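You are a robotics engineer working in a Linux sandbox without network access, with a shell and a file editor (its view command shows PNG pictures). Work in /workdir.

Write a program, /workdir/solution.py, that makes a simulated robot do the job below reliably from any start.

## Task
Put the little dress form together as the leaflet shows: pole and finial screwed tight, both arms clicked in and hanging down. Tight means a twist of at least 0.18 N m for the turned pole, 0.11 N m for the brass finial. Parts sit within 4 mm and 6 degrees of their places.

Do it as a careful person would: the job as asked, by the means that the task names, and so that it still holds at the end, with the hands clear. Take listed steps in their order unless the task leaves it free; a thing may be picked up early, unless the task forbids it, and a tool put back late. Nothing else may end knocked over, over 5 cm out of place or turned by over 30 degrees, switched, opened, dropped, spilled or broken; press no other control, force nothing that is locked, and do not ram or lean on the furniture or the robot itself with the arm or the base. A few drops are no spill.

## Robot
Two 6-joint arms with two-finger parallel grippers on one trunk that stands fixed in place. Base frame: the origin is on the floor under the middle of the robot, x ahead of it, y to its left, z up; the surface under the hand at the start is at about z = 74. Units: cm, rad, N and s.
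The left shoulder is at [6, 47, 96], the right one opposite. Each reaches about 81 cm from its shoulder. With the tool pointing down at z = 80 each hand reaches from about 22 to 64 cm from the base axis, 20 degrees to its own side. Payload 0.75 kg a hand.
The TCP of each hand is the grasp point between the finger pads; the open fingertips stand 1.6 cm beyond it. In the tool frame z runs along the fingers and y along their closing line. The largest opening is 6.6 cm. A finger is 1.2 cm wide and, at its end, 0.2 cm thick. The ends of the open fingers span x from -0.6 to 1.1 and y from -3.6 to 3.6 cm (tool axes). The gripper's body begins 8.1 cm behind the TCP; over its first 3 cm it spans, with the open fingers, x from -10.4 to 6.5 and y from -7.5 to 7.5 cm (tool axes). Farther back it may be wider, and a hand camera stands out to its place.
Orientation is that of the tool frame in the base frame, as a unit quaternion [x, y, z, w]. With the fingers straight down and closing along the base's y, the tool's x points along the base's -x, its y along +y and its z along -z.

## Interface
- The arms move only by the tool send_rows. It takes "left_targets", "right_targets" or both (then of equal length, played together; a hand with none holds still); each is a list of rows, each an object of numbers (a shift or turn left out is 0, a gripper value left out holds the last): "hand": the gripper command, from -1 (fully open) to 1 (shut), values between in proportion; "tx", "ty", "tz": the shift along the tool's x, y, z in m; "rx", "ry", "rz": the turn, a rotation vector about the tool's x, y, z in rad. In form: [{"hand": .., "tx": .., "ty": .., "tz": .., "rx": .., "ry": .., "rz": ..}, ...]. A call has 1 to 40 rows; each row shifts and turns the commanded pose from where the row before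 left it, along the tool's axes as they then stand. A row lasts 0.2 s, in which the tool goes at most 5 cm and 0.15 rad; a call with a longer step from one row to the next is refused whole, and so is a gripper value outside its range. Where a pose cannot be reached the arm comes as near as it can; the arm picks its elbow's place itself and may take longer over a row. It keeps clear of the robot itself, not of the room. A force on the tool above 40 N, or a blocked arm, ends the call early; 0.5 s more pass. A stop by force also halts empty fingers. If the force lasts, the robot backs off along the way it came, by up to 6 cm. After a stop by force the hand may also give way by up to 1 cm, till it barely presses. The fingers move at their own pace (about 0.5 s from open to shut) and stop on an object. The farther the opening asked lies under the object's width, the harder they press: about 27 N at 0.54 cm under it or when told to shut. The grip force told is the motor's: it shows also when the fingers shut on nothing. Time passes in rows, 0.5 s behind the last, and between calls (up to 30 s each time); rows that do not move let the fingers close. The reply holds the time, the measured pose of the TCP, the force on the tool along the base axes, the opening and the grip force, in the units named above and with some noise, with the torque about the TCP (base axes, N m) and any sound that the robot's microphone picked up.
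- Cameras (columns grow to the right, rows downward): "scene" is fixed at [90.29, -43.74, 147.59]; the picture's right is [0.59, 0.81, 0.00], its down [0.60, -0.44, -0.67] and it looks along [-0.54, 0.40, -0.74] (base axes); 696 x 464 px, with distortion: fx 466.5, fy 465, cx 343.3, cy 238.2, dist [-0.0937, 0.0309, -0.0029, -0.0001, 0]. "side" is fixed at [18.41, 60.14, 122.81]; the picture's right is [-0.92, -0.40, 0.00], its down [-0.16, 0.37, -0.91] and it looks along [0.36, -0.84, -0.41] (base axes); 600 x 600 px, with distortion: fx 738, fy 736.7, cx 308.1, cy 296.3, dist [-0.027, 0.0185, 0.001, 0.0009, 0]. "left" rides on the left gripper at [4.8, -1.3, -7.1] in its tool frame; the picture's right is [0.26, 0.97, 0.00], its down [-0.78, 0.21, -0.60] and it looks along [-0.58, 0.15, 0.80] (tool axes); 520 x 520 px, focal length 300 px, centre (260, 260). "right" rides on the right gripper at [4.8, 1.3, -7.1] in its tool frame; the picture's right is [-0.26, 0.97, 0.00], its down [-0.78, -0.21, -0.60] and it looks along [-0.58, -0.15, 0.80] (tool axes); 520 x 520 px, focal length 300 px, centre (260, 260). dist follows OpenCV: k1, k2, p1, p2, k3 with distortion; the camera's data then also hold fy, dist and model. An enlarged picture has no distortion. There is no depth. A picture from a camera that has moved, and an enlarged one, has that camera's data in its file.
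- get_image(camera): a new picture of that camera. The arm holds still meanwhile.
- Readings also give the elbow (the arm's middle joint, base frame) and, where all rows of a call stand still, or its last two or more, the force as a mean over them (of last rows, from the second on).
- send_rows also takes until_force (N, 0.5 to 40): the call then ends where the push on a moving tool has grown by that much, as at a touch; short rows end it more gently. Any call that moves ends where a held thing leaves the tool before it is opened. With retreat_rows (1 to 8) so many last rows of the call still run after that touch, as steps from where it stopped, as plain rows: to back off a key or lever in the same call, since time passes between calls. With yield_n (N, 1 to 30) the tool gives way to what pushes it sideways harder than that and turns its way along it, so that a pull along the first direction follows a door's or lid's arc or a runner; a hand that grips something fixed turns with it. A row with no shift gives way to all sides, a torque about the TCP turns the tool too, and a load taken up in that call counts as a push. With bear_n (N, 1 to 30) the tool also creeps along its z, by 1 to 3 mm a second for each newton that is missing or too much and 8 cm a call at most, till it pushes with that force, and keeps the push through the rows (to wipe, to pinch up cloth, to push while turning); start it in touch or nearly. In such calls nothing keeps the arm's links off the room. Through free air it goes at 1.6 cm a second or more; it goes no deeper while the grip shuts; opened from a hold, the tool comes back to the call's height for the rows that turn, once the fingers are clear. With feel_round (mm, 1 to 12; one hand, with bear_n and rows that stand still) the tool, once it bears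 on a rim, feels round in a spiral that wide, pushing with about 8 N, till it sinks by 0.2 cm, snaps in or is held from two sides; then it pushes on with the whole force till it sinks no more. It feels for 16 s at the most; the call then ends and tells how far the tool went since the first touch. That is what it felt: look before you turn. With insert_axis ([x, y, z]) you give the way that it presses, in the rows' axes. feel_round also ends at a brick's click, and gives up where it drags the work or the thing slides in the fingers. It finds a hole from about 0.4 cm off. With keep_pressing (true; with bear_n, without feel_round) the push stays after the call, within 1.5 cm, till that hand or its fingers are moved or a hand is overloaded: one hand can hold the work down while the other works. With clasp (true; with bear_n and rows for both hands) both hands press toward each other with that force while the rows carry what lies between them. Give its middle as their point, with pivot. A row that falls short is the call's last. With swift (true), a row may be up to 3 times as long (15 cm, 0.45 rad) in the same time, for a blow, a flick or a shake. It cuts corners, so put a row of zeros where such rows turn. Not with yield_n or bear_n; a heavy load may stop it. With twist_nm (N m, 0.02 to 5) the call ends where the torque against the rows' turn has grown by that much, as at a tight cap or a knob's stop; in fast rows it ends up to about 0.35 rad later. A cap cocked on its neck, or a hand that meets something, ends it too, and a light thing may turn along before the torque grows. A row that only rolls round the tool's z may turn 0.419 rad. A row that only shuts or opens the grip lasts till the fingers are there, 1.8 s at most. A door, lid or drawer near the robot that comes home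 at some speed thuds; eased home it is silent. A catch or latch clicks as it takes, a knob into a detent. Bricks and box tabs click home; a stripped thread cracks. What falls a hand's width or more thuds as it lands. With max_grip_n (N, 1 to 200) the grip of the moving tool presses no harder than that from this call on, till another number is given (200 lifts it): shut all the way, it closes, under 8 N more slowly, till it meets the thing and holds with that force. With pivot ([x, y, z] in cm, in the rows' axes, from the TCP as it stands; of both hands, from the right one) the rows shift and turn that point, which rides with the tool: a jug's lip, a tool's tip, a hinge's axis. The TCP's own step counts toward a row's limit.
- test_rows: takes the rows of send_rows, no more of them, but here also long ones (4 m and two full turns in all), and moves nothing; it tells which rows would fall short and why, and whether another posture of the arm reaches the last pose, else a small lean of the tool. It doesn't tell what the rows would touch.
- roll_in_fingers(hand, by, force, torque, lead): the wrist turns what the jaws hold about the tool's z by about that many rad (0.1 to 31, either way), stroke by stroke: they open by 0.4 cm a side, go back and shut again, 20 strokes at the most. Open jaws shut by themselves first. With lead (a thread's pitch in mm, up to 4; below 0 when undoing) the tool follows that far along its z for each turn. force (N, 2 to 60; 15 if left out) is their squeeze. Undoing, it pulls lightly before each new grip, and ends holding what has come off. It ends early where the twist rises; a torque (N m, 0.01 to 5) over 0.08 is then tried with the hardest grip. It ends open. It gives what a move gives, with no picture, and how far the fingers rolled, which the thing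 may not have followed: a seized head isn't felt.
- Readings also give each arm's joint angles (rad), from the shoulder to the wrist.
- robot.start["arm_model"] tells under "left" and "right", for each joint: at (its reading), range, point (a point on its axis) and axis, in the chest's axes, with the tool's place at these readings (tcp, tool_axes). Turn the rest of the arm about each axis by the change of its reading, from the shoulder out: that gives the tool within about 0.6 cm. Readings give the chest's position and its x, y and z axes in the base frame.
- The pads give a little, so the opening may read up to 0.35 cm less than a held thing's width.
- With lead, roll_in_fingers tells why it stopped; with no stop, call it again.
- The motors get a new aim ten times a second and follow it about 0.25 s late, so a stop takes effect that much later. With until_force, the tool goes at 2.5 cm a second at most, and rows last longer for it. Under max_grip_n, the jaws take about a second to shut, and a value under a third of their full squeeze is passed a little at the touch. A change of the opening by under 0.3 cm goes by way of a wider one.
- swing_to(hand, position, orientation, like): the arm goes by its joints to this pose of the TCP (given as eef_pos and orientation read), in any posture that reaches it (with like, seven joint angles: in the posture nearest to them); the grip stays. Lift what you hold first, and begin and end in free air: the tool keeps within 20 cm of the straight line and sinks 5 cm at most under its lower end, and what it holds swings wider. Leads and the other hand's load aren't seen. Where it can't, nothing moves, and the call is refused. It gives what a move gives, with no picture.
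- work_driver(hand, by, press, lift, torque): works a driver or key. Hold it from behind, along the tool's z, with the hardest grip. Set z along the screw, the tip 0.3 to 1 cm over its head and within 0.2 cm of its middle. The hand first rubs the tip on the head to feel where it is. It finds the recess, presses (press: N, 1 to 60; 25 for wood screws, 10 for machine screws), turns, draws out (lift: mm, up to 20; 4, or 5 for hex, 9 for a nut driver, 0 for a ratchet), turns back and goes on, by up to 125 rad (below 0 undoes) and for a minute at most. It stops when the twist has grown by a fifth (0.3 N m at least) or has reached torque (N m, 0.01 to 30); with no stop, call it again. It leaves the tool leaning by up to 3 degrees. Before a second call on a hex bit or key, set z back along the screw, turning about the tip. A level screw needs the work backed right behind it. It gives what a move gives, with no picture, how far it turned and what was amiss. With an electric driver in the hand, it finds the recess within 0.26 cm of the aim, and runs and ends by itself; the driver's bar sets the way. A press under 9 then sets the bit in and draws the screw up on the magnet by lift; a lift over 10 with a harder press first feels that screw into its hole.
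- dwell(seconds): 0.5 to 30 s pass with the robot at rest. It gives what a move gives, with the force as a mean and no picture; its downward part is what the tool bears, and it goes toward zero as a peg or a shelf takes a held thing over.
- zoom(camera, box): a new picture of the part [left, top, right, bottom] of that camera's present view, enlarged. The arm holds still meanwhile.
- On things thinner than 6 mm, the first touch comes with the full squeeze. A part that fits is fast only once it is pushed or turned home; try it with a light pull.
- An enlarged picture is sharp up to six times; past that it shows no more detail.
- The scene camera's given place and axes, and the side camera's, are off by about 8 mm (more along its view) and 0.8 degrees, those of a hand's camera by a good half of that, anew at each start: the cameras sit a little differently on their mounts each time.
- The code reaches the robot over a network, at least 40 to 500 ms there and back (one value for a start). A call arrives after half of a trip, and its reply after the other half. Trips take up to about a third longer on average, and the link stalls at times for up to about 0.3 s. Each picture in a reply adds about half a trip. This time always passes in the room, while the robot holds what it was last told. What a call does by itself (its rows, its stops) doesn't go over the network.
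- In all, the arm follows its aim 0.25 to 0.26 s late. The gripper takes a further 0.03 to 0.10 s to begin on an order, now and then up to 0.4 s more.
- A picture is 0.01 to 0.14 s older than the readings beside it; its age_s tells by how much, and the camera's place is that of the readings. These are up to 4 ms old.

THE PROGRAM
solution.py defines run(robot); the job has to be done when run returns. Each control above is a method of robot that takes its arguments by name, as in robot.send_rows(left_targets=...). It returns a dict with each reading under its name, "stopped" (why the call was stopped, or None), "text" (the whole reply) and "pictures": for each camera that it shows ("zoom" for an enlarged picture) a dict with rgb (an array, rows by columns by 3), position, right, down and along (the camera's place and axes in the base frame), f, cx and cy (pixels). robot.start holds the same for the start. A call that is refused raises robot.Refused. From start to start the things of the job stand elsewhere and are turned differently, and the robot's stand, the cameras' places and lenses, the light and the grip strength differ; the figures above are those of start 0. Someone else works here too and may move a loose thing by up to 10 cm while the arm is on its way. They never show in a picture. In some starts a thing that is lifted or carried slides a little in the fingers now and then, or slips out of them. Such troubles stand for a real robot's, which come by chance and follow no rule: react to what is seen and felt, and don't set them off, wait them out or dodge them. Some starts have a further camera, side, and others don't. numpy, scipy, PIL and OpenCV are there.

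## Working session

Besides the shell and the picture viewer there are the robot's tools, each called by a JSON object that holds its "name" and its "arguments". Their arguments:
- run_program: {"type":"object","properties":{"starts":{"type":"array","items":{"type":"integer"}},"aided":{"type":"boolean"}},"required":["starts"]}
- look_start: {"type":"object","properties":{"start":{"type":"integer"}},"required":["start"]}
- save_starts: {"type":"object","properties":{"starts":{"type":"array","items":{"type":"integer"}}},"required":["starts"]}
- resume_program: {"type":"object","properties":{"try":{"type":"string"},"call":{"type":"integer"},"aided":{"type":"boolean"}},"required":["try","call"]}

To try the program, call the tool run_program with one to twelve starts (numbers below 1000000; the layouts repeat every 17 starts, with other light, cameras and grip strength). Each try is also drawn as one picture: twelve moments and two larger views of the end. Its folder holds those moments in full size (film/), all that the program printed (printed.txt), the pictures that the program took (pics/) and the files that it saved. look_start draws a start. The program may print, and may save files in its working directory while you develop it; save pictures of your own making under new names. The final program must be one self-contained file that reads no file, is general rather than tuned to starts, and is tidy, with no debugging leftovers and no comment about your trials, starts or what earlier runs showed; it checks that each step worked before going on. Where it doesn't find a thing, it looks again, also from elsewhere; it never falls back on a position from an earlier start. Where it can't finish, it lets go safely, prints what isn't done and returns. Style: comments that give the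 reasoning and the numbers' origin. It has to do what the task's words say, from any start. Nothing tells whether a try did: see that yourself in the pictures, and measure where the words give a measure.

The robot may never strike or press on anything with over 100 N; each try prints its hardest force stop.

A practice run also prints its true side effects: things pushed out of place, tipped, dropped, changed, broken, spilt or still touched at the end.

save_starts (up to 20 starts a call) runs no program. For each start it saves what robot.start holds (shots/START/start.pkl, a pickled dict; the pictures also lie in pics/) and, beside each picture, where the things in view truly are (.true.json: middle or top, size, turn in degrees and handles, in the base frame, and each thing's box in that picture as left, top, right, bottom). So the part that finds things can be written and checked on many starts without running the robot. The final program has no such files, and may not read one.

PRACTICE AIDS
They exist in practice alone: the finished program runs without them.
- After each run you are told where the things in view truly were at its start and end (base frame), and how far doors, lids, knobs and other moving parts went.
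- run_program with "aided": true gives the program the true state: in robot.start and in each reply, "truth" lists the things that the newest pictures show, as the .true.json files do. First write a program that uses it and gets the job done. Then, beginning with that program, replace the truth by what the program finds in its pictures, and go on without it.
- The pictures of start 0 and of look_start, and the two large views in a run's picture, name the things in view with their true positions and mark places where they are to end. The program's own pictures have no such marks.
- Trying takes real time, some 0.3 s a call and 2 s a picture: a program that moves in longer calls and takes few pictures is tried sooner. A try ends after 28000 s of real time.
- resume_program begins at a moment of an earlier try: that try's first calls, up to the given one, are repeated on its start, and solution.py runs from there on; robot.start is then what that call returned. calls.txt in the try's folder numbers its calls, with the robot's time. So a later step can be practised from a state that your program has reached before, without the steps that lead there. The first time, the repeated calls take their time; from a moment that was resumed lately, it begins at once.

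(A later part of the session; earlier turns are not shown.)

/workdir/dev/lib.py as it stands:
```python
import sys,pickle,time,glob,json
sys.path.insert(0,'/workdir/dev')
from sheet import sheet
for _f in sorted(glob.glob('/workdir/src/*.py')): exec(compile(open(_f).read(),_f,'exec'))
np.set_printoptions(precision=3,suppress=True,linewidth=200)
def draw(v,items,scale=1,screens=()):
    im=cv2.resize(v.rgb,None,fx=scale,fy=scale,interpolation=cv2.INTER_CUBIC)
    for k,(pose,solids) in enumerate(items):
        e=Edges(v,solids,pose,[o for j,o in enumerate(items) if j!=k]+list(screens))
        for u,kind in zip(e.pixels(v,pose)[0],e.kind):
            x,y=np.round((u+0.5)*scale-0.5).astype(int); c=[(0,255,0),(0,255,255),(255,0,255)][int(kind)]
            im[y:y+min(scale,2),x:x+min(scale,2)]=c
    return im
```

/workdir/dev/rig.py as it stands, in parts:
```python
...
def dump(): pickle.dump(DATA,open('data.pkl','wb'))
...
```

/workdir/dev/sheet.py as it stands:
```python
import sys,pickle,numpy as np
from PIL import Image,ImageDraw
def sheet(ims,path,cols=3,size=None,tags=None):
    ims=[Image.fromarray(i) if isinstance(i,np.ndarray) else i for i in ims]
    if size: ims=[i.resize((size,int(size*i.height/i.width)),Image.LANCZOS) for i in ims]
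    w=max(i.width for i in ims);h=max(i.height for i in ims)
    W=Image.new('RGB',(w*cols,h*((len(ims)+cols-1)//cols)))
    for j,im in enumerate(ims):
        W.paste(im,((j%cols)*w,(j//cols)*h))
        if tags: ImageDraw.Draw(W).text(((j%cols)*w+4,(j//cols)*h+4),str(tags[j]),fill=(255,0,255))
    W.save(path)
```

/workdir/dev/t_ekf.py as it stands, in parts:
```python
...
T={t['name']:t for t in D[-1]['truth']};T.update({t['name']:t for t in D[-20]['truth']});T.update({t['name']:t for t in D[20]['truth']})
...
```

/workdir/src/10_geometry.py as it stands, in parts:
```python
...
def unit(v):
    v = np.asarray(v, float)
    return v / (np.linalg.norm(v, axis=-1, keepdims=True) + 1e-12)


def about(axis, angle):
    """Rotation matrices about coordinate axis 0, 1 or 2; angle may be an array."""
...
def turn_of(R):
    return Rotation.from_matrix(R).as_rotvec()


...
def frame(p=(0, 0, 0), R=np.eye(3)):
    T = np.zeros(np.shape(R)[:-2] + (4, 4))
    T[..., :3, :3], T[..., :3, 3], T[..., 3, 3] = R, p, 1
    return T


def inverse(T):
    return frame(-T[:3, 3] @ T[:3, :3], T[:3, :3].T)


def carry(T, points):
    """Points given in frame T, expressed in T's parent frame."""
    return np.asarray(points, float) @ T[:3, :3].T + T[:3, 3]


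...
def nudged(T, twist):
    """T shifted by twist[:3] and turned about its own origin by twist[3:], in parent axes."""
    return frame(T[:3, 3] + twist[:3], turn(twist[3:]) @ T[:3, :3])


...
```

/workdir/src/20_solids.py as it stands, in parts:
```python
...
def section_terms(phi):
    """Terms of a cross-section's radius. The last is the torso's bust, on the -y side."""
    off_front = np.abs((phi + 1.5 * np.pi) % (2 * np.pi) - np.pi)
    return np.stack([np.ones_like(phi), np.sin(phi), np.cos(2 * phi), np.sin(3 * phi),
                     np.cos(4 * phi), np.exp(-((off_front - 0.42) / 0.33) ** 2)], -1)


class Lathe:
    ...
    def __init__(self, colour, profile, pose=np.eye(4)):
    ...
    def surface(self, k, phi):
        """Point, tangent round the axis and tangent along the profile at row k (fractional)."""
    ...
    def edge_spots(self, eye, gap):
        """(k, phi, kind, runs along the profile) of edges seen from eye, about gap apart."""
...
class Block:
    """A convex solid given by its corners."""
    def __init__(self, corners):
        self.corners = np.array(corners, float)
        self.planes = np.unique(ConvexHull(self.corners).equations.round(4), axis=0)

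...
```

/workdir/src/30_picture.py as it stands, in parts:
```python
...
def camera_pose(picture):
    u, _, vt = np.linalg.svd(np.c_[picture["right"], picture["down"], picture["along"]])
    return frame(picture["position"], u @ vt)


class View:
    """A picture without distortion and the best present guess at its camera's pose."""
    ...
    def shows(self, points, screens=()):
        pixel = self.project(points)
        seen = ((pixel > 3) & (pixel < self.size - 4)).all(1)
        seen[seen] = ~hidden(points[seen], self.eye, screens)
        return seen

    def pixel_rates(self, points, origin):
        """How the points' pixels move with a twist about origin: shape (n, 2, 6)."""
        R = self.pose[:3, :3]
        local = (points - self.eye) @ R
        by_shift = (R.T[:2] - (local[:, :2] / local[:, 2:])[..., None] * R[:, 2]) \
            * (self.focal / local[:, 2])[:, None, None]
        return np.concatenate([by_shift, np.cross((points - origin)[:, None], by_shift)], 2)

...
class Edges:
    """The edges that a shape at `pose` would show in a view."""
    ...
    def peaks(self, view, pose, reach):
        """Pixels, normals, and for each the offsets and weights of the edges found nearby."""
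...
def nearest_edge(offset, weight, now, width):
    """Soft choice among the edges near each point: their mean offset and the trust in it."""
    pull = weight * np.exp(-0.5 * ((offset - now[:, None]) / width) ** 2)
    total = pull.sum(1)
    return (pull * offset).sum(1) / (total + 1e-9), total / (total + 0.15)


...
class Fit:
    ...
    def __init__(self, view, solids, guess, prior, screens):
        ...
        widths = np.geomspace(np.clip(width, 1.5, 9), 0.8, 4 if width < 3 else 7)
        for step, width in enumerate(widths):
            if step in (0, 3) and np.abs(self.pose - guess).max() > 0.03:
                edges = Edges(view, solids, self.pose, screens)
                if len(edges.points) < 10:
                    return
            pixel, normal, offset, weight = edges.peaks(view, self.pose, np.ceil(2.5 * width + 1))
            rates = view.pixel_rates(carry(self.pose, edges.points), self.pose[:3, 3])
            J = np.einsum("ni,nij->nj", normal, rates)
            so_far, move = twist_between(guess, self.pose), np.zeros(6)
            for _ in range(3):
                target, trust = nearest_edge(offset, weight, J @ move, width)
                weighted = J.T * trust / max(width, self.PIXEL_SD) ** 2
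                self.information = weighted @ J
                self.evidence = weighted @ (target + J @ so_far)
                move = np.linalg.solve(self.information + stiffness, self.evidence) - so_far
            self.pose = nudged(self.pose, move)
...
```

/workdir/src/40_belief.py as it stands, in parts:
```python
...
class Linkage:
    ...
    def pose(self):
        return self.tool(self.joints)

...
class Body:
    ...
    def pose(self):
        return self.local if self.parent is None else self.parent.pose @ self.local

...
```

```bash
cd /workdir; ls . src dev runs; ls -la /tmp/D.pkl
cat > dev/ba2.py <<'EOF'
from lib import *
def rows_of(s): return np.c_[s.z,s.kind,s.radius]
def bundle(views,bodies,sigs,free,ties=None):
    """views: list of (View, camera sd(6), screens); bodies: list of dict(pose,solids,sd); free: {id(solid): (row sd array n x 7 [z,r0..r5], pose sd 6)}"""
    idx={};sd=[]
    def add(k,s): idx[k]=len(sd); sd.extend(s)
    for g,v in enumerate(views): add(('c',g),v[1])
    solids={}
    for bi,b in enumerate(bodies):
        add(('b',bi),b['sd'])
        for s in b['solids']:
            if id(s) not in solids:
                solids[id(s)]=s; f=free.get(id(s),(np.zeros((len(s.z),7)),np.zeros(6)))
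                add(('r',id(s)),np.maximum(f[0],1e-6).ravel()); add(('p',id(s)),np.maximum(f[1],1e-6))
    n=len(sd);x=np.zeros(n);Pr=1/np.array(sd)**2;R0={k:rows_of(s) for k,s in solids.items()}
    for sig in sigs:
        H=np.diag(Pr);r=-Pr*x;tot=[]
        for g,(v,_,scr) in enumerate(views):
            for bi,b in enumerate(bodies):
                Tb=b['pose'];ppc=v.focal/np.linalg.norm(Tb[:3,3]-v.eye)
                screens=scr+[(o['pose'],o['solids']) for o in bodies]
                for s in b['solids']:
                    Tw=Tb@s.pose;k,phi,kind,lw=s.edge_spots(carry(inverse(Tw),v.eye),max(5/ppc,0.06))
                    X,ra,al=s.surface(k,phi);W=carry(Tw,X);m=v.shows(W,screens)
                    if m.sum()<3: continue
                    e=Edges.__new__(Edges);e.points,e.tangent,e.kind,e.px_per_cm=X[m],unit(np.where(lw[:,None],al,ra))[m],kind[m],ppc
                    sg=max(sig*ppc/30,0.9) if sig>1 else 0.9
                    pix,nor,off,wt=e.peaks(v,Tw,np.ceil(2.5*sg+1));t,w=nearest_edge(off,wt,np.zeros(len(off)),sg)
                    W=W[m];k=k[m];phi=phi[m]
                    G=lambda o:np.einsum('ni,nij->nj',nor,v.pixel_rates(W,o))
                    J=np.zeros((len(t),n));i=idx['c',g];J[:,i:i+6]=-G(v.eye)
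                    i=idx['b',bi];J[:,i:i+6]=G(Tb[:3,3])
                    gg=G(Tw[:3,3]);i=idx['p',id(s)];J[:,i:i+3]=gg[:,:3]@Tb[:3,:3];J[:,i+3:i+6]=gg[:,3:]@Tb[:3,:3]
                    gl=gg[:,:3]@Tw[:3,:3];kk=np.clip(k.astype(int),0,len(s.z)-2);a=k-kk;ar=np.arange(len(t))
                    rad=(gl[:,0]*np.cos(phi)+gl[:,1]*np.sin(phi))[:,None]*section_terms(phi)
                    for kr,ww in ((kk,1-a),(kk+1,a)):
                        i=idx['r',id(s)]+7*kr;J[ar,i]+=ww*gl[:,2]
                        for c in range(6): J[ar,i+1+c]+=ww*rad[:,c]
                    c=np.nonzero(np.abs(J).sum(0))[0];Jc=J[:,c];w=w/max(sg,1)**2
                    H[np.ix_(c,c)]+=Jc.T@(Jc*w[:,None]);r[c]+=Jc.T@(w*t);tot.append((w.sum(),(w*t*t).sum(),len(t)))
        dx=np.linalg.solve(H,r)*1.3;x+=dx;tot=np.sum(tot,0)
        for g,(v,_,_) in enumerate(views): v.pose=nudged(v.pose,dx[idx['c',g]:][:6])
        for bi,b in enumerate(bodies): b['pose']=nudged(b['pose'],dx[idx['b',bi]:][:6])
        for kx,s in solids.items():
            d=x[idx['r',kx]:][:7*len(s.z)].reshape(-1,7);d=d*(np.abs(d)>1e-4);R=R0[kx].copy();R[:,[0,2,3,4,5,6,7]]+=d
            for i in range(len(R)):
                if R[i,2]==0: R[i,0]=R[1 if i==0 else i-1,0] if R0[kx][i,0]==R0[kx][1 if i==0 else i-1,0] else R[i,0]
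            s.__init__(s.colour,R,nudged(s.pose,dx[idx['p',kx]:][:6]))
    print('rms',np.sqrt(tot[1]/tot[0]),tot[0]/tot[2])
def show(solids):
    for s in solids:
        print(s.colour,s.pose[:3,3],np.degrees(turn_of(s.pose[:3,:3])).round(1))
        print('  ',[tuple([round(float(r[0]),2),int(r[1])]+[round(float(c),2) for c in (r[2:3] if s.round else r[2:])]) for r in rows_of(s)])
def finger(side,gap):
    pts=[(x*sx,side*(gap/2+y),z) for z,x,ys in ((1.6,0.65,(0,0.2)),(-1,1.5,(0.15,1.25)),(-4.5,2.7,(0.45,2.4)),(-6,3.3,(0.55,2.7)),(-8.7,2.4,(0.65,2.7))) for y in ys for sx in(1,-1)]
    return Block(pts)
EOF
cat > dev/t_torso.py <<'EOF'
from ba2 import *
D=pickle.load(open('/tmp/D.pkl','rb'))
views=[]
for d in D:
    if not d['tag'].startswith('torso') or not d['tag'].endswith('z'): continue
    v=View(d['pic']);v.pose=d['pose'];h=d['cam']
    tool=v.pose@inverse(inverse(frame(d['r'][h+'_eef_pos'],Rotation.from_quat(d['r'][h+'_orientation']).as_matrix()))@camera_pose(d['pic']))
    views.append((v,[.04]*3+[.002]*3,[(tool,[finger(1,5.8),finger(-1,5.8)])]))
b=dict(pose=frame([35.2,-9.4,74],about(2,-102*DEG)),solids=TORSO,sd=[.3,.3,1e-4,1e-5,1e-5,.03])
n=len(TORSO[0].z);sd=np.zeros((n,7));sd[1:-1]=[.02,.3,.15,.2,.05,.08,0];sd[1,0]=0
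for i in range(n):
    if TORSO[0].kind[i]>0: sd[i,0]=.5
    if TORSO[0].radius[i,5]>0: sd[i,6]=.4
sd[-2,2:]=0
def lat(s,z=.2,r=.1):
    a=np.zeros((len(s.z),7));a[:,0]=z;a[:,1]=r*(s.radius[:,0]>0);return a
free={id(TORSO[0]):(sd,np.zeros(6)),id(TORSO[1]):(lat(TORSO[1]),np.zeros(6))}
for s in TORSO[2:]: free[id(s)]=(lat(s),[0,.05,.5,0,0,0])
if len(sys.argv)>1: bundle(views,[b],(8,8,8,6,6,6,5,5,4,4,3,3,2,2,2,1.5,1.5,1,1,1,1),free)
show(TORSO);print(b['pose'][:3,3],np.degrees(turn_of(b['pose'][:3,:3])))
sheet([draw(views[i][0],[(b['pose'],TORSO)],2,views[i][2]) for i in (0,2,4,6,7,9,13,14)],'/tmp/m0.png',cols=4,size=390)
pickle.dump((b['pose'],[(v[0].pose) for v in views]),open('/tmp/torso.pkl','wb'))
EOF
cd dev; time python3 t_torso.py 1
```

```text
.:
dev
pics
runs
shots
solution.py
src
start0

dev:
ba.py
base0.py
build.py
kin.py
lib.py
rig.py
shapes0.py
sheet.py
t_ba.py
t_cal.py
t_ekf.py
t_err.py
t_fk.py
t_fric.py
t_grip.py
t_prof.py
vis0.py

runs:
002_start9
003_start0
004_start12
005_start12
006_start12

src:
00_head.py
10_geometry.py
20_solids.py
25_shapes.py
30_picture.py
40_belief.py
-rw-r--r-- 1 agent agent 91455230 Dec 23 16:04 /tmp/D.pkl
rms 0.5651601221433211 0.7029196352386541
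linen [0. 0. 0.] [-0.  0.  0.]
   [(0.0, 0, 0.0, 0.0, 0.0, 0.0, 0.0, 0.0), (0.0, 0, 3.09, 0.61, 0.42, 0.08, -0.15, 0.0), (1.2, 0, 3.29, 0.45, 0.25, 0.03, -0.03, 0.0), (2.51, 2, 4.03, 0.13, 0.6, 0.03, 0.07, 0.0), (4.5, 0, 3.24, 0.27, 0.24, 0.13, -0.01, 0.0), (6.5, 0, 2.83, 0.09, 0.44, -0.01, 0.04, 0.0), (7.7, 2, 2.62, 0.0, 0.36, 0.0, 0.04, 0.0), (10.2, 0, 2.66, 0.11, 0.21, 0.17, 0.09, 0.0), (11.52, 0, 2.97, -0.05, 0.18, 0.22, 0.1, -0.59), (12.43, 2, 3.32, -0.23, 0.53, -0.06, 0.02, 0.7), (14.2, 0, 3.09, -0.05, 0.76, -0.07, -0.12, -0.1), (15.6, 0, 2.82, 0.36, 0.94, -0.09, 0.07, 0.0), (16.8, 0, 2.49, 0.3, 0.96, 0.09, 0.25, 0.0), (17.6, 0, 1.86, 0.24, 0.4, 0.03, 0.07, 0.0), (18.37, 2, 1.4, 0.1, 0.0, 0.0, 0.0, 0.0), (20.01, 1, 1.31, 0.0, 0.01, 0.0, 0.0, 0.0), (20.01, 0, 0.0, 0.0, 0.0, 0.0, 0.0, 0.0)]
brass [-0. -0. -0.] [ 0. -0.  0.]
   [(19.9, 0, 0.0), (19.9, 1, 0.24), (21.76, 0, 0.23), (21.91, 0, 0.19), (21.91, 0, 0.0)]
wood [ 0.     0.076 15.468] [ 0. 90. -0.]
   [(3.0, 0, 0.3), (3.35, 0, 0.85), (3.94, 1, 1.05), (5.06, 0, 1.02), (4.44, 1, 0.5), (2.99, 0, 0.31)]
wood [-0.     0.132 15.611] [ -0. -90.  -0.]
   [(3.0, 0, 0.3), (3.05, 0, 0.98), (4.73, 1, 1.15), (4.96, 0, 0.95), (4.68, 1, 0.7), (2.93, 0, 0.38)]
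[34.779 -9.449 74.   ] [   0.       0.    -101.397]
real	0m6.268s
user	0m10.231s
sys	0m0.360s
```

View /tmp/m0.png

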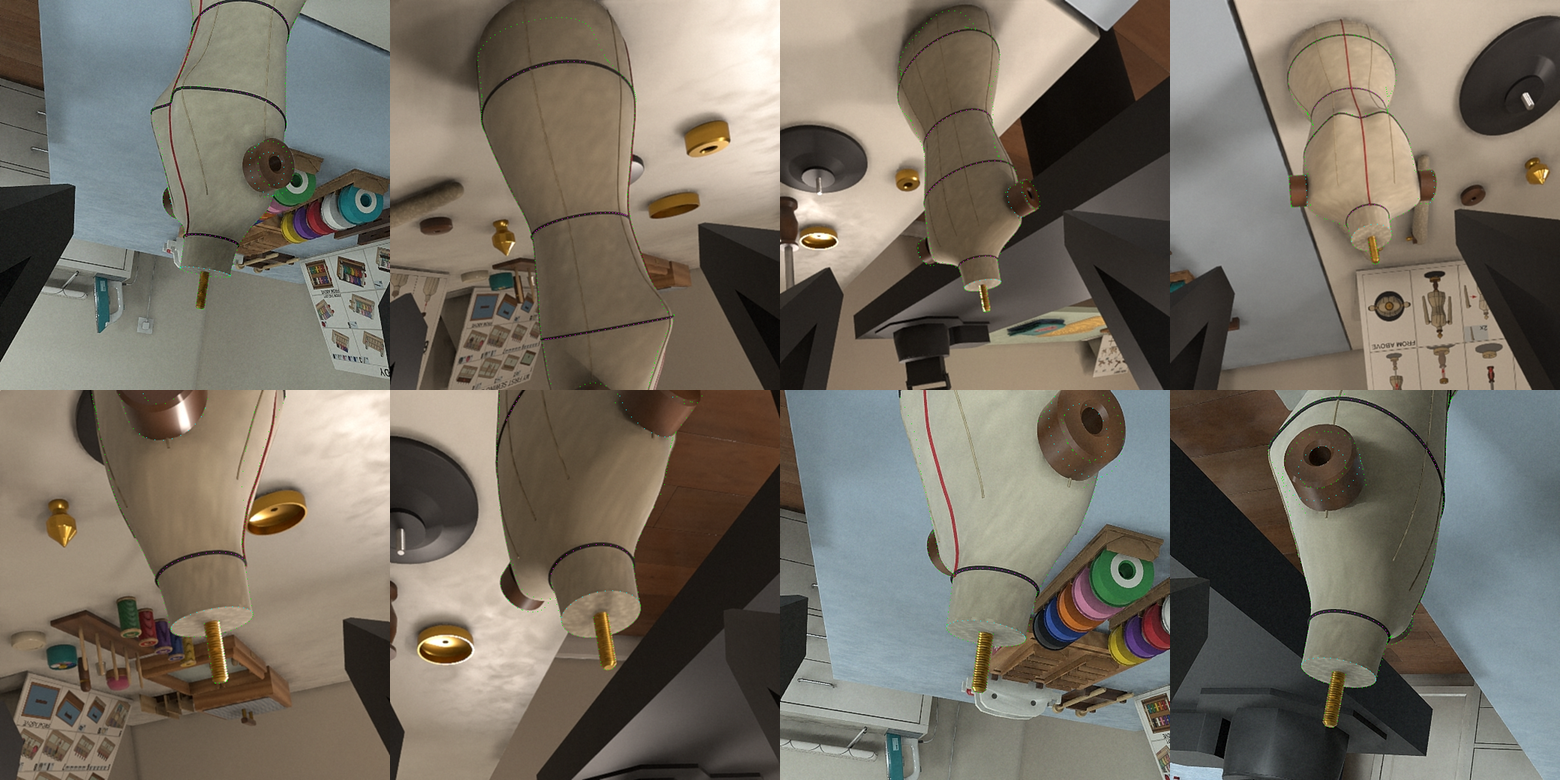

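```bash
cd /workdir && ls -la . src dev && wc -l src/* dev/*.py
```

```text
.:
total 44
drwxr-xr-x  8 agent agent 4096 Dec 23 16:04 .
drwxr-xr-x 22 root  root  4096 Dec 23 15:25 ..
drwxr-xr-x  2 agent agent 4096 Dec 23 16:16 dev
drwxr-xr-x  2 agent agent 4096 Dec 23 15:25 pics
drwxr-xr-x  7 agent agent 4096 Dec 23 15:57 runs
drwxr-xr-x 19 agent agent 4096 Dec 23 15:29 shots
-rw-r--r--  1 agent agent 7978 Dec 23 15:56 solution.py
drwxr-xr-x  2 agent agent 4096 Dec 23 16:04 src
drwxr-xr-x  3 agent agent 4096 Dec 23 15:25 start0

dev:
total 88
drwxr-xr-x 2 agent agent 4096 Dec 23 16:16 .
drwxr-xr-x 8 agent agent 4096 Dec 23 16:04 ..
-rw-r--r-- 1 agent agent 3494 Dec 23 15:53 ba.py
-rw-r--r-- 1 agent agent 3786 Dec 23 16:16 ba2.py
-rw-r--r-- 1 agent agent  785 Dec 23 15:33 base0.py
-rw-r--r-- 1 agent agent  246 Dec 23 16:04 build.py
-rw-r--r-- 1 agent agent 2865 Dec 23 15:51 kin.py
-rw-r--r-- 1 agent agent  716 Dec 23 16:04 lib.py
-rw-r--r-- 1 agent agent 3077 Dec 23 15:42 rig.py
-rw-r--r-- 1 agent agent  837 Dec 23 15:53 shapes0.py
-rw-r--r-- 1 agent agent  592 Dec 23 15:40 sheet.py
-rw-r--r-- 1 agent agent 1767 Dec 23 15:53 t_ba.py
-rw-r--r-- 1 agent agent  866 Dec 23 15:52 t_cal.py
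-rw-r--r-- 1 agent agent 2257 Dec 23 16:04 t_ekf.py
-rw-r--r-- 1 agent agent 2146 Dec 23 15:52 t_err.py
-rw-r--r-- 1 agent agent  382 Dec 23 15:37 t_fk.py
-rw-r--r-- 1 agent agent 1451 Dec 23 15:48 t_fric.py
-rw-r--r-- 1 agent agent 1082 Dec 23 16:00 t_grip.py
-rw-r--r-- 1 agent agent  992 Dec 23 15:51 t_prof.py
-rw-r--r-- 1 agent agent 1314 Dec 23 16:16 t_torso.py
-rw-r--r-- 1 agent agent 7792 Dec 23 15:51 vis0.py

src:
total 52
drwxr-xr-x 2 agent agent 4096 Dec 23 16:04 .
drwxr-xr-x 8 agent agent 4096 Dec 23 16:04 ..
-rw-r--r-- 1 agent agent  196 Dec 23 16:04 00_head.py
-rw-r--r-- 1 agent agent 4834 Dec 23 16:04 10_geometry.py
-rw-r--r-- 1 agent agent 7724 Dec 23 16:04 20_solids.py
-rw-r--r-- 1 agent agent 2836 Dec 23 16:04 25_shapes.py
-rw-r--r-- 1 agent agent 9943 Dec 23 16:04 30_picture.py
-rw-r--r-- 1 agent agent 4554 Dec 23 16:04 40_belief.py
    7 src/00_head.py
  133 src/10_geometry.py
  143 src/20_solids.py
   25 src/25_shapes.py
  182 src/30_picture.py
  110 src/40_belief.py
   54 dev/ba.py
   56 dev/ba2.py
   18 dev/base0.py
    5 dev/build.py
   57 dev/kin.py
   13 dev/lib.py
   68 dev/rig.py
    8 dev/shapes0.py
   11 dev/sheet.py
   29 dev/t_ba.py
   15 dev/t_cal.py
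   35 dev/t_ekf.py
   34 dev/t_err.py
    8 dev/t_fk.py
   35 dev/t_fric.py
   17 dev/t_grip.py
   15 dev/t_prof.py
   22 dev/t_torso.py
  134 dev/vis0.py
 1234 total
```

```bash
cd /workdir && cat src/00_head.py src/10_geometry.py src/20_solids.py src/25_shapes.py
```

```text
"""Put the little dress form together, in the leaflet's order."""
import itertools

import cv2
import numpy as np
from scipy.spatial import ConvexHull
from scipy.spatial.transform import Rotation
# ---------------------------------------------------------------------------------------------
# Geometry and kinematics. Poses are 4x4 matrices, lengths cm, angles rad.
# ---------------------------------------------------------------------------------------------
UP = np.array([0.0, 0.0, 1.0])
DEG = np.pi / 180
TABLE_Z = 74.0


def unit(v):
    v = np.asarray(v, float)
    return v / (np.linalg.norm(v, axis=-1, keepdims=True) + 1e-12)


def about(axis, angle):
    """Rotation matrices about coordinate axis 0, 1 or 2; angle may be an array."""
    angle = np.asarray(angle, float)
    i, j = (axis + 1) % 3, (axis + 2) % 3
    R = np.zeros(angle.shape + (3, 3))
    R[..., axis, axis] = 1
    R[..., i, i] = R[..., j, j] = np.cos(angle)
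    R[..., j, i] = np.sin(angle)
    R[..., i, j] = -np.sin(angle)
    return R


def turn(vector):
    return cv2.Rodrigues(np.asarray(vector, float))[0]


def turn_of(R):
    return Rotation.from_matrix(R).as_rotvec()


def turn_between(a, b):
    """The smallest rotation that takes direction a to direction b."""
    axis = np.cross(a, b)
    return turn(unit(axis) * np.arctan2(np.linalg.norm(axis), np.dot(a, b)))


def angle_between(a, b):
    return np.arctan2(np.linalg.norm(np.cross(a, b)), np.dot(a, b))


def heading(v):
    return np.arctan2(v[1], v[0])


def level(azimuth):
    return np.array([np.cos(azimuth), np.sin(azimuth), 0.0])


def frame(p=(0, 0, 0), R=np.eye(3)):
    T = np.zeros(np.shape(R)[:-2] + (4, 4))
    T[..., :3, :3], T[..., :3, 3], T[..., 3, 3] = R, p, 1
    return T


def inverse(T):
    return frame(-T[:3, 3] @ T[:3, :3], T[:3, :3].T)


def carry(T, points):
    """Points given in frame T, expressed in T's parent frame."""
    return np.asarray(points, float) @ T[:3, :3].T + T[:3, 3]


def shifted(T, shift):
    return frame(T[:3, 3] + shift, T[:3, :3])


def nudged(T, twist):
    """T shifted by twist[:3] and turned about its own origin by twist[3:], in parent axes."""
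    return frame(T[:3, 3] + twist[:3], turn(twist[3:]) @ T[:3, :3])


def twist_between(A, B):
    return np.r_[B[:3, 3] - A[:3, 3], turn_of(B[:3, :3] @ A[:3, :3].T)]


def screws(axes, origin, point):
    """Twists (as columns) at `point` for unit shifts along, then turns about, three axes."""
    return np.block([[axes, np.cross(axes.T, point - origin).T], [np.zeros((3, 3)), axes]])


# Link lengths as robot.start["arm_model"] gives them. The upper arm is cranked (30 by 6 cm).
UPPER_ARM, CRANK, FOREARM, HAND = 30.587, 0.1959, 30.004, 19.975
TOOL_AXES = np.array([[0, 0, 1.0], [0, 1, 0], [-1, 0, 0]])
SHOULDER = {"left": np.array([6, 47, 96.0]), "right": np.array([6, -47, 96.0])}
MIRROR = {"left": np.array([-1, 1, 1, -1, 1, -1.0]), "right": np.ones(6)}
JOINT_LOW = np.array([-3.054, -1.815, 0.035, -3.054, -1.832, -3.054])
JOINT_HIGH = np.array([3.054, 1.221, 3.106, 3.054, 2.199, 3.054])


def chain(shoulder, q):
    """Tool pose, elbow, wrist and the six joint axes; q may be a stack of postures."""
    q = np.moveaxis(np.asarray(q, float), -1, 0)
    waist = about(2, q[0])
    elbow = shoulder + (waist @ about(1, q[1] + CRANK))[..., 2] * UPPER_ARM
    forearm = waist @ about(1, q[1] + q[2] - np.pi / 2)
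    wrist = elbow + forearm[..., 0] * FOREARM
    rolled = forearm @ about(0, q[3])
    R = rolled @ about(1, q[4]) @ about(0, q[5]) @ TOOL_AXES
    axes = [waist[..., 2], waist[..., 1], waist[..., 1], forearm[..., 0], rolled[..., 1], R[..., 2]]
    return frame(wrist + R[..., 2] * HAND, R), elbow, wrist, axes


def jacobian(shoulder, q, point=None):
    T, elbow, wrist, axes = chain(shoulder, q)
    point = T[:3, 3] if point is None else point
    origins = np.array([shoulder, shoulder, elbow, wrist, wrist, wrist])
    return np.vstack([np.cross(axes, point - origins).T, np.transpose(axes)])


def solve_arm(shoulder, T):
    """Both elbow-up postures (wrist bent down, wrist bent up) for a tool pose, or none."""
    R = T[:3, :3]
    w = T[:3, 3] - R[:, 2] * HAND - shoulder
    d = np.linalg.norm(w)
    if not 5 < d < UPPER_ARM + FOREARM:
        return []
    q0 = heading(w)
    q1 = (np.arctan2(np.hypot(w[0], w[1]), w[2]) - CRANK
          - np.arccos((UPPER_ARM ** 2 + d * d - FOREARM ** 2) / (2 * UPPER_ARM * d)))
    q2 = np.pi + CRANK - np.arccos((UPPER_ARM ** 2 + FOREARM ** 2 - d * d) / (2 * UPPER_ARM * FOREARM))
    M = (about(2, q0) @ about(1, q1 + q2 - np.pi / 2)).T @ R @ TOOL_AXES.T
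    bend = np.arccos(np.clip(M[0, 0], -1, 1))
    return [np.array([q0, q1, q2, np.arctan2(s * M[1, 0], -s * M[2, 0]), s * bend,
                      np.arctan2(s * M[0, 1], s * M[0, 2])]) for s in (1, -1)]


def tool_axes(azimuth, pitch=0.0, roll=0.0):
    """Fingers leaning from straight down toward `azimuth`; at roll 0 the camera trails below."""
    return about(2, azimuth) @ about(1, np.pi / 2 - pitch) @ about(0, roll) @ TOOL_AXES
# ---------------------------------------------------------------------------------------------
# Solids: what edges they show to a camera and what they hide
# ---------------------------------------------------------------------------------------------
OUTLINE, CREASE, TAPE = 0, 1, 2


def section_terms(phi):
    """Terms of a cross-section's radius. The last is the torso's bust, on the -y side."""
    off_front = np.abs((phi + 1.5 * np.pi) % (2 * np.pi) - np.pi)
    return np.stack([np.ones_like(phi), np.sin(phi), np.cos(2 * phi), np.sin(3 * phi),
                     np.cos(4 * phi), np.exp(-((off_front - 0.42) / 0.33) ** 2)], -1)


class Lathe:
    """A solid round its z axis. Profile rows run up the outside and down a bore:
    (height, kind of edge there, radius, further terms of an unround section)."""
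    CELLS = 50  # per cm, in the table that tells inside from outside

    def __init__(self, colour, profile, pose=np.eye(4)):
        self.colour, self.pose = colour, pose
        rows = np.array([list(row) + [0] * (8 - len(row)) for row in profile], float)
        self.z, self.kind, self.radius = rows[:, 0], rows[:, 1], rows[:, 2:]
        self.round = not self.radius[:, 1:].any()
        self.floor = self.z.min() - 0.1
        corners = np.c_[self.radius[:, 0], self.z - self.floor] * self.CELLS
        table = np.zeros(corners.max(0).astype(int)[::-1] + 8, np.uint8)
        corners[self.radius[:, 0] == 0, 0] = -5
        cv2.fillPoly(table, [np.round(corners * 16).astype(np.int32)], 1, shift=4)
        # Shrunk a little, so that a point on the surface does not hide itself.
        self.inside = cv2.erode(table, np.ones((5, 5), np.uint8))
        self.middle = UP * (self.z.min() + self.z.max()) / 2
        self.reach = np.hypot(np.abs(self.radius).sum(1), self.z - self.middle[2]).max()
        self.run = np.r_[0, np.cumsum(np.hypot(np.diff(self.z), np.diff(self.radius[:, 0])))]

    def surface(self, k, phi):
        """Point, tangent round the axis and tangent along the profile at row k (fractional)."""
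        i = np.clip(k.astype(int), 0, len(self.z) - 2)
        rise, growth = np.diff(self.z)[i], np.diff(self.radius, axis=0)[i]
        terms = self.radius[i] + growth * (k - i)[:, None]
        if self.round:
            r, r_phi, r_k = terms[:, 0], 0 * k, growth[:, 0]
        else:
            basis = section_terms(phi)
            r, r_k = (terms * basis).sum(1), (growth * basis).sum(1)
            r_phi = ((terms * section_terms(phi + 1e-3)).sum(1) - r) / 1e-3
        c, s = np.cos(phi), np.sin(phi)
        return (np.c_[r * c, r * s, self.z[i] + rise * (k - i)],
                np.c_[r_phi * c - r * s, r_phi * s + r * c, 0 * k], np.c_[r_k * c, r_k * s, rise])

    def facing(self, k, phi, eye):
        point, round_axis, along = self.surface(k, phi)
        return (unit(np.cross(round_axis, along)) * unit(eye - point)).sum(1)

    def edge_spots(self, eye, gap):
        """(k, phi, kind, runs along the profile) of edges seen from eye, about gap apart."""
        last = len(self.z) - 1
        rings = [i for i in range(last) if self.radius[i, 0] > 0]
        counts = [max(8, int(2 * np.pi * self.radius[i, 0] / gap)) for i in rings]
        k = np.repeat(rings, counts).astype(float)
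        phi = np.concatenate([(np.arange(n) + i % 2 / 2) * 2 * np.pi / n for i, n in zip(rings, counts)])
        below, above = (self.facing((k + d) % last, phi, eye) for d in (-1e-3, 1e-3))
        kind = np.where(below * above < 0, OUTLINE, self.kind[k.astype(int)])
        shown = (below * above < 0) | ((kind > 0) & (np.minimum(below, above) > 0.25 * (kind == TAPE)))
        # Between the rings the outline lies where the surface turns away from the eye.
        steps = np.interp(np.arange(gap / 2, self.run[-1], gap), self.run, np.arange(last + 1))
        around = np.linspace(0, 2 * np.pi, 37)
        f = self.facing(np.repeat(steps, 37), np.tile(around, len(steps)), eye).reshape(-1, 37)
        i, j = np.nonzero(f[:, :-1] * f[:, 1:] < 0)
        limb = around[j] + around[1] * f[i, j] / (f[i, j] - f[i, j + 1])
        return (np.r_[k[shown], steps[i]], np.r_[phi[shown], limb], np.r_[kind[shown], 0 * i],
                np.r_[np.zeros(shown.sum(), bool), np.ones(len(i), bool)])

    def edges(self, eye, gap):
        k, phi, kind, lengthwise = self.edge_spots(carry(inverse(self.pose), eye), gap)
        point, round_axis, along = self.surface(k, phi)
        tangent = unit(np.where(lengthwise[:, None], along, round_axis))
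        return carry(self.pose, point), tangent @ self.pose[:3, :3].T, kind

    def skin(self, eye, count=60):
        """Points spread over the side that faces the eye."""
        fine = np.linspace(0, len(self.z) - 1, 200)
        area = np.cumsum(np.gradient(np.interp(fine, np.arange(len(self.z)), self.run))
                         * np.interp(fine, np.arange(len(self.z)), self.radius[:, 0]) + 1e-9)
        k = np.interp((np.arange(count) + 0.5) / count * area[-1], area, fine)
        phi = np.arange(count) * 2.39996  # the golden angle spreads them evenly
        front = self.facing(k, phi, carry(inverse(self.pose), eye)) > 0.35
        return carry(self.pose, self.surface(k[front], phi[front])[0])

    def hides(self, points, eye):
        back = inverse(self.pose)
        points, eye = carry(back, points), carry(back, eye)
        ray = unit(eye - points)
        nearest = ((self.middle - points) * ray).sum(1)
        half = np.sqrt(np.maximum(self.reach ** 2 + nearest ** 2 - ((self.middle - points) ** 2).sum(1), 0))
        start = np.maximum(nearest - half, 0.03)
        end = np.minimum(nearest + half, np.linalg.norm(eye - points, axis=1))
        hit = end > start
        if hit.any():
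            t = start[hit, None] + (end - start)[hit, None] * np.linspace(0, 1, 50) ** 1.5
            x, y, z = np.moveaxis(points[hit, None] + ray[hit, None] * t[..., None], -1, 0)
            r = np.hypot(x, y)
            if not self.round:
                terms = np.stack([np.interp(z, self.z[1:-1], c[1:-1]) for c in self.radius.T], -1)
                r *= terms[..., 0] / (terms * section_terms(np.arctan2(y, x))).sum(-1)
            rows, columns = self.inside.shape
            hit[hit] = self.inside[np.clip(np.rint((z - self.floor) * self.CELLS).astype(int), 0, rows - 1),
                                   np.minimum(np.rint(r * self.CELLS).astype(int), columns - 1)].any(1)
        return hit


class Block:
    """A convex solid given by its corners."""

    def __init__(self, corners):
        self.corners = np.array(corners, float)
        self.planes = np.unique(ConvexHull(self.corners).equations.round(4), axis=0)

    def distance(self, points):
        """A lower bound of the distance from the solid; negative inside."""
        return (points @ self.planes[:, :3].T + self.planes[:, 3]).max(-1)

    def hides(self, points, eye, margin=0.08):
        a = points @ self.planes[:, :3].T + self.planes[:, 3] - margin
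        b = self.planes[:, :3] @ eye + self.planes[:, 3] - margin
        crossing = a / np.where(a == b, 1, a - b)
        enter, leave = np.where(a > 0, crossing, 0).max(1), np.where(b > 0, crossing, 1).min(1)
        return (enter < leave) & ~((a > 0) & (b > 0)).any(1)


def box(x, y, z):
    return Block(list(itertools.product(x, y, z)))


def hidden(points, eye, screens):
    """Which points lie behind one of the screens, each a (pose, solids) pair."""
    out = np.zeros(len(points), bool)
    for pose, solids in screens:
        back = inverse(pose)
        local, local_eye = carry(back, points), carry(back, eye)
        for solid in solids:
            if not out.all():
                out[~out] = solid.hides(local[~out], local_eye)
    return out
# The parts, measured from enlarged pictures. Each has its origin in the middle of its underside,
# but for the padded arm: its origin is where the peg leaves the washer, the peg runs along x.
FOOT = [Lathe("iron", [(0, 0, 0), (0, 0, 5.484), (0.402, 0, 5.476), (0.512, 0, 5.405), (1.27, 0, 2.697),
                       (1.851, 0, 1.715), (2.2, 1, 1.7), (2.2, 0, 0)]),
        Lathe("steel", [(2.2, 0, 0), (2.2, 1, 0.29), (3.864, 0, 0.29), (4, 0, 0.19), (4, 0, 0)])]
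DISH = [Lathe("brass", [(0, 0, 0.39), (0, 0, 2.362), (0.308, 0, 2.781), (1.42, 1, 2.784), (1.42, 1, 2.634),
                        (0.632, 1, 2.536), (0.424, 1, 0.339), (0, 0, 0.39)])]
POLE = [Lathe("wood", [(0, 0, 0), (0, 0, 1.368), (0.6, 0, 1.38), (1.12, 0, 0.9), (1.618, 0, 0.891),
                       (2.889, 0, 1.304), (3.593, 0, 1.283), (4.238, 0, 1.235), (5.212, 0, 0.906),
                       (5.86, 0, 0.79), (6.15, 0, 1.17), (6.45, 1, 1.19), (6.5, 0, 0)]),
        Lathe("steel", [(6.5, 0, 0), (6.5, 1, 0.5), (12.178, 0, 0.495), (12.6, 0, 0.294), (12.6, 0, 0)])]
COLLAR = [Lathe("brass", [(0, 0, 0.55), (0, 0, 1.354), (0.14, 0, 1.51), (1.221, 1, 1.504), (1.375, 1, 1.356),
                          (1.38, 1, 0.62), (1.271, 1, 0.54), (0, 0, 0.55)])]
CAP = [Lathe("wood", [(0, 0, 0.3), (0, 0, 1.374), (0.136, 0, 1.527), (0.854, 0, 1.532), (0.998, 0, 1.163),
                      (1.004, 1, 0.279), (0, 0, 0.3)])]
FINIAL = [Lathe("brass", [(0, 0, 0), (0, 0, 0.831), (0.237, 0, 0.848), (0.633, 0, 0.601), (0.993, 0, 0.638),
                          (1.42, 0, 1.136), (2.337, 0, 1.206), (3.063, 0, 0.515), (3.584, 0, 0.102), (3.6, 0, 0)])]
TORSO = [Lathe("linen", [(0, 0, 0), (0, 0, 2.9, 0, 0.35), (1.2, 0, 3.3, 0, 0.35), (2.8, 2, 3.5, 0, 0.35), (4.5, 0, 3.3, 0, 0.35), (6.5, 0, 2.75, 0, 0.3),
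    (8.4, 2, 2.4, 0, 0.3), (10.2, 0, 2.6, 0, 0.3), (11.5, 0, 2.85, 0, 0.35, 0, 0, 0.3), (12.8, 2, 3.1, 0, 0.4, 0, 0, 0.9), (14.2, 0, 3.0, 0, 0.55, 0, 0, 0.4),
    (15.6, 0, 2.85, 0, 0.75), (16.8, 0, 2.6, 0, 0.8), (17.6, 0, 2.0, 0, 0.45), (18.5, 2, 1.5, 0, 0.01), (19.9, 1, 1.4, 0, 0.01), (19.9, 0, 0)]),
    Lathe("brass", [(19.9, 0, 0), (19.9, 1, 0.25), (21.8, 0, 0.25), (21.9, 0, 0.17), (21.9, 0, 0)])] + [
    Lathe("wood", [(3.0, 0, 0.3), (3.0, 0, 1.1), (4.5, 1, 1.1), (4.6, 0, 1.0), (4.6, 1, 0.35), (3.0, 0, 0.3)], frame((0, 0, 15.7), about(1, s * np.pi / 2))) for s in (1, -1)]
ARM = [Lathe("linen", [(-14.4, 0, 0), (-14.35, 0, 0.3), (-14.1, 0, 0.55), (-13.7, 0, 0.65), (-7, 0, 0.85), (0, 0, 1.0), (0.45, 0, 0.92), (0.8, 0, 0.62), (1.0, 0, 0.25), (1.02, 0, 0)], frame((-1.3, 0, 0), about(1, 0.05))),
       Lathe("wood", [(-0.5, 0, 0), (-0.5, 0, 0.9), (0, 1, 0.9), (0, 0, 0)], frame((0, 0, 0), about(1, np.pi / 2))),
       Lathe("brass", [(0, 0, 0), (0, 1, 0.28), (0.7, 0, 0.28), (0.95, 0, 0.15), (0.95, 0, 0)], frame((0, 0, 0), about(1, np.pi / 2)))]
```

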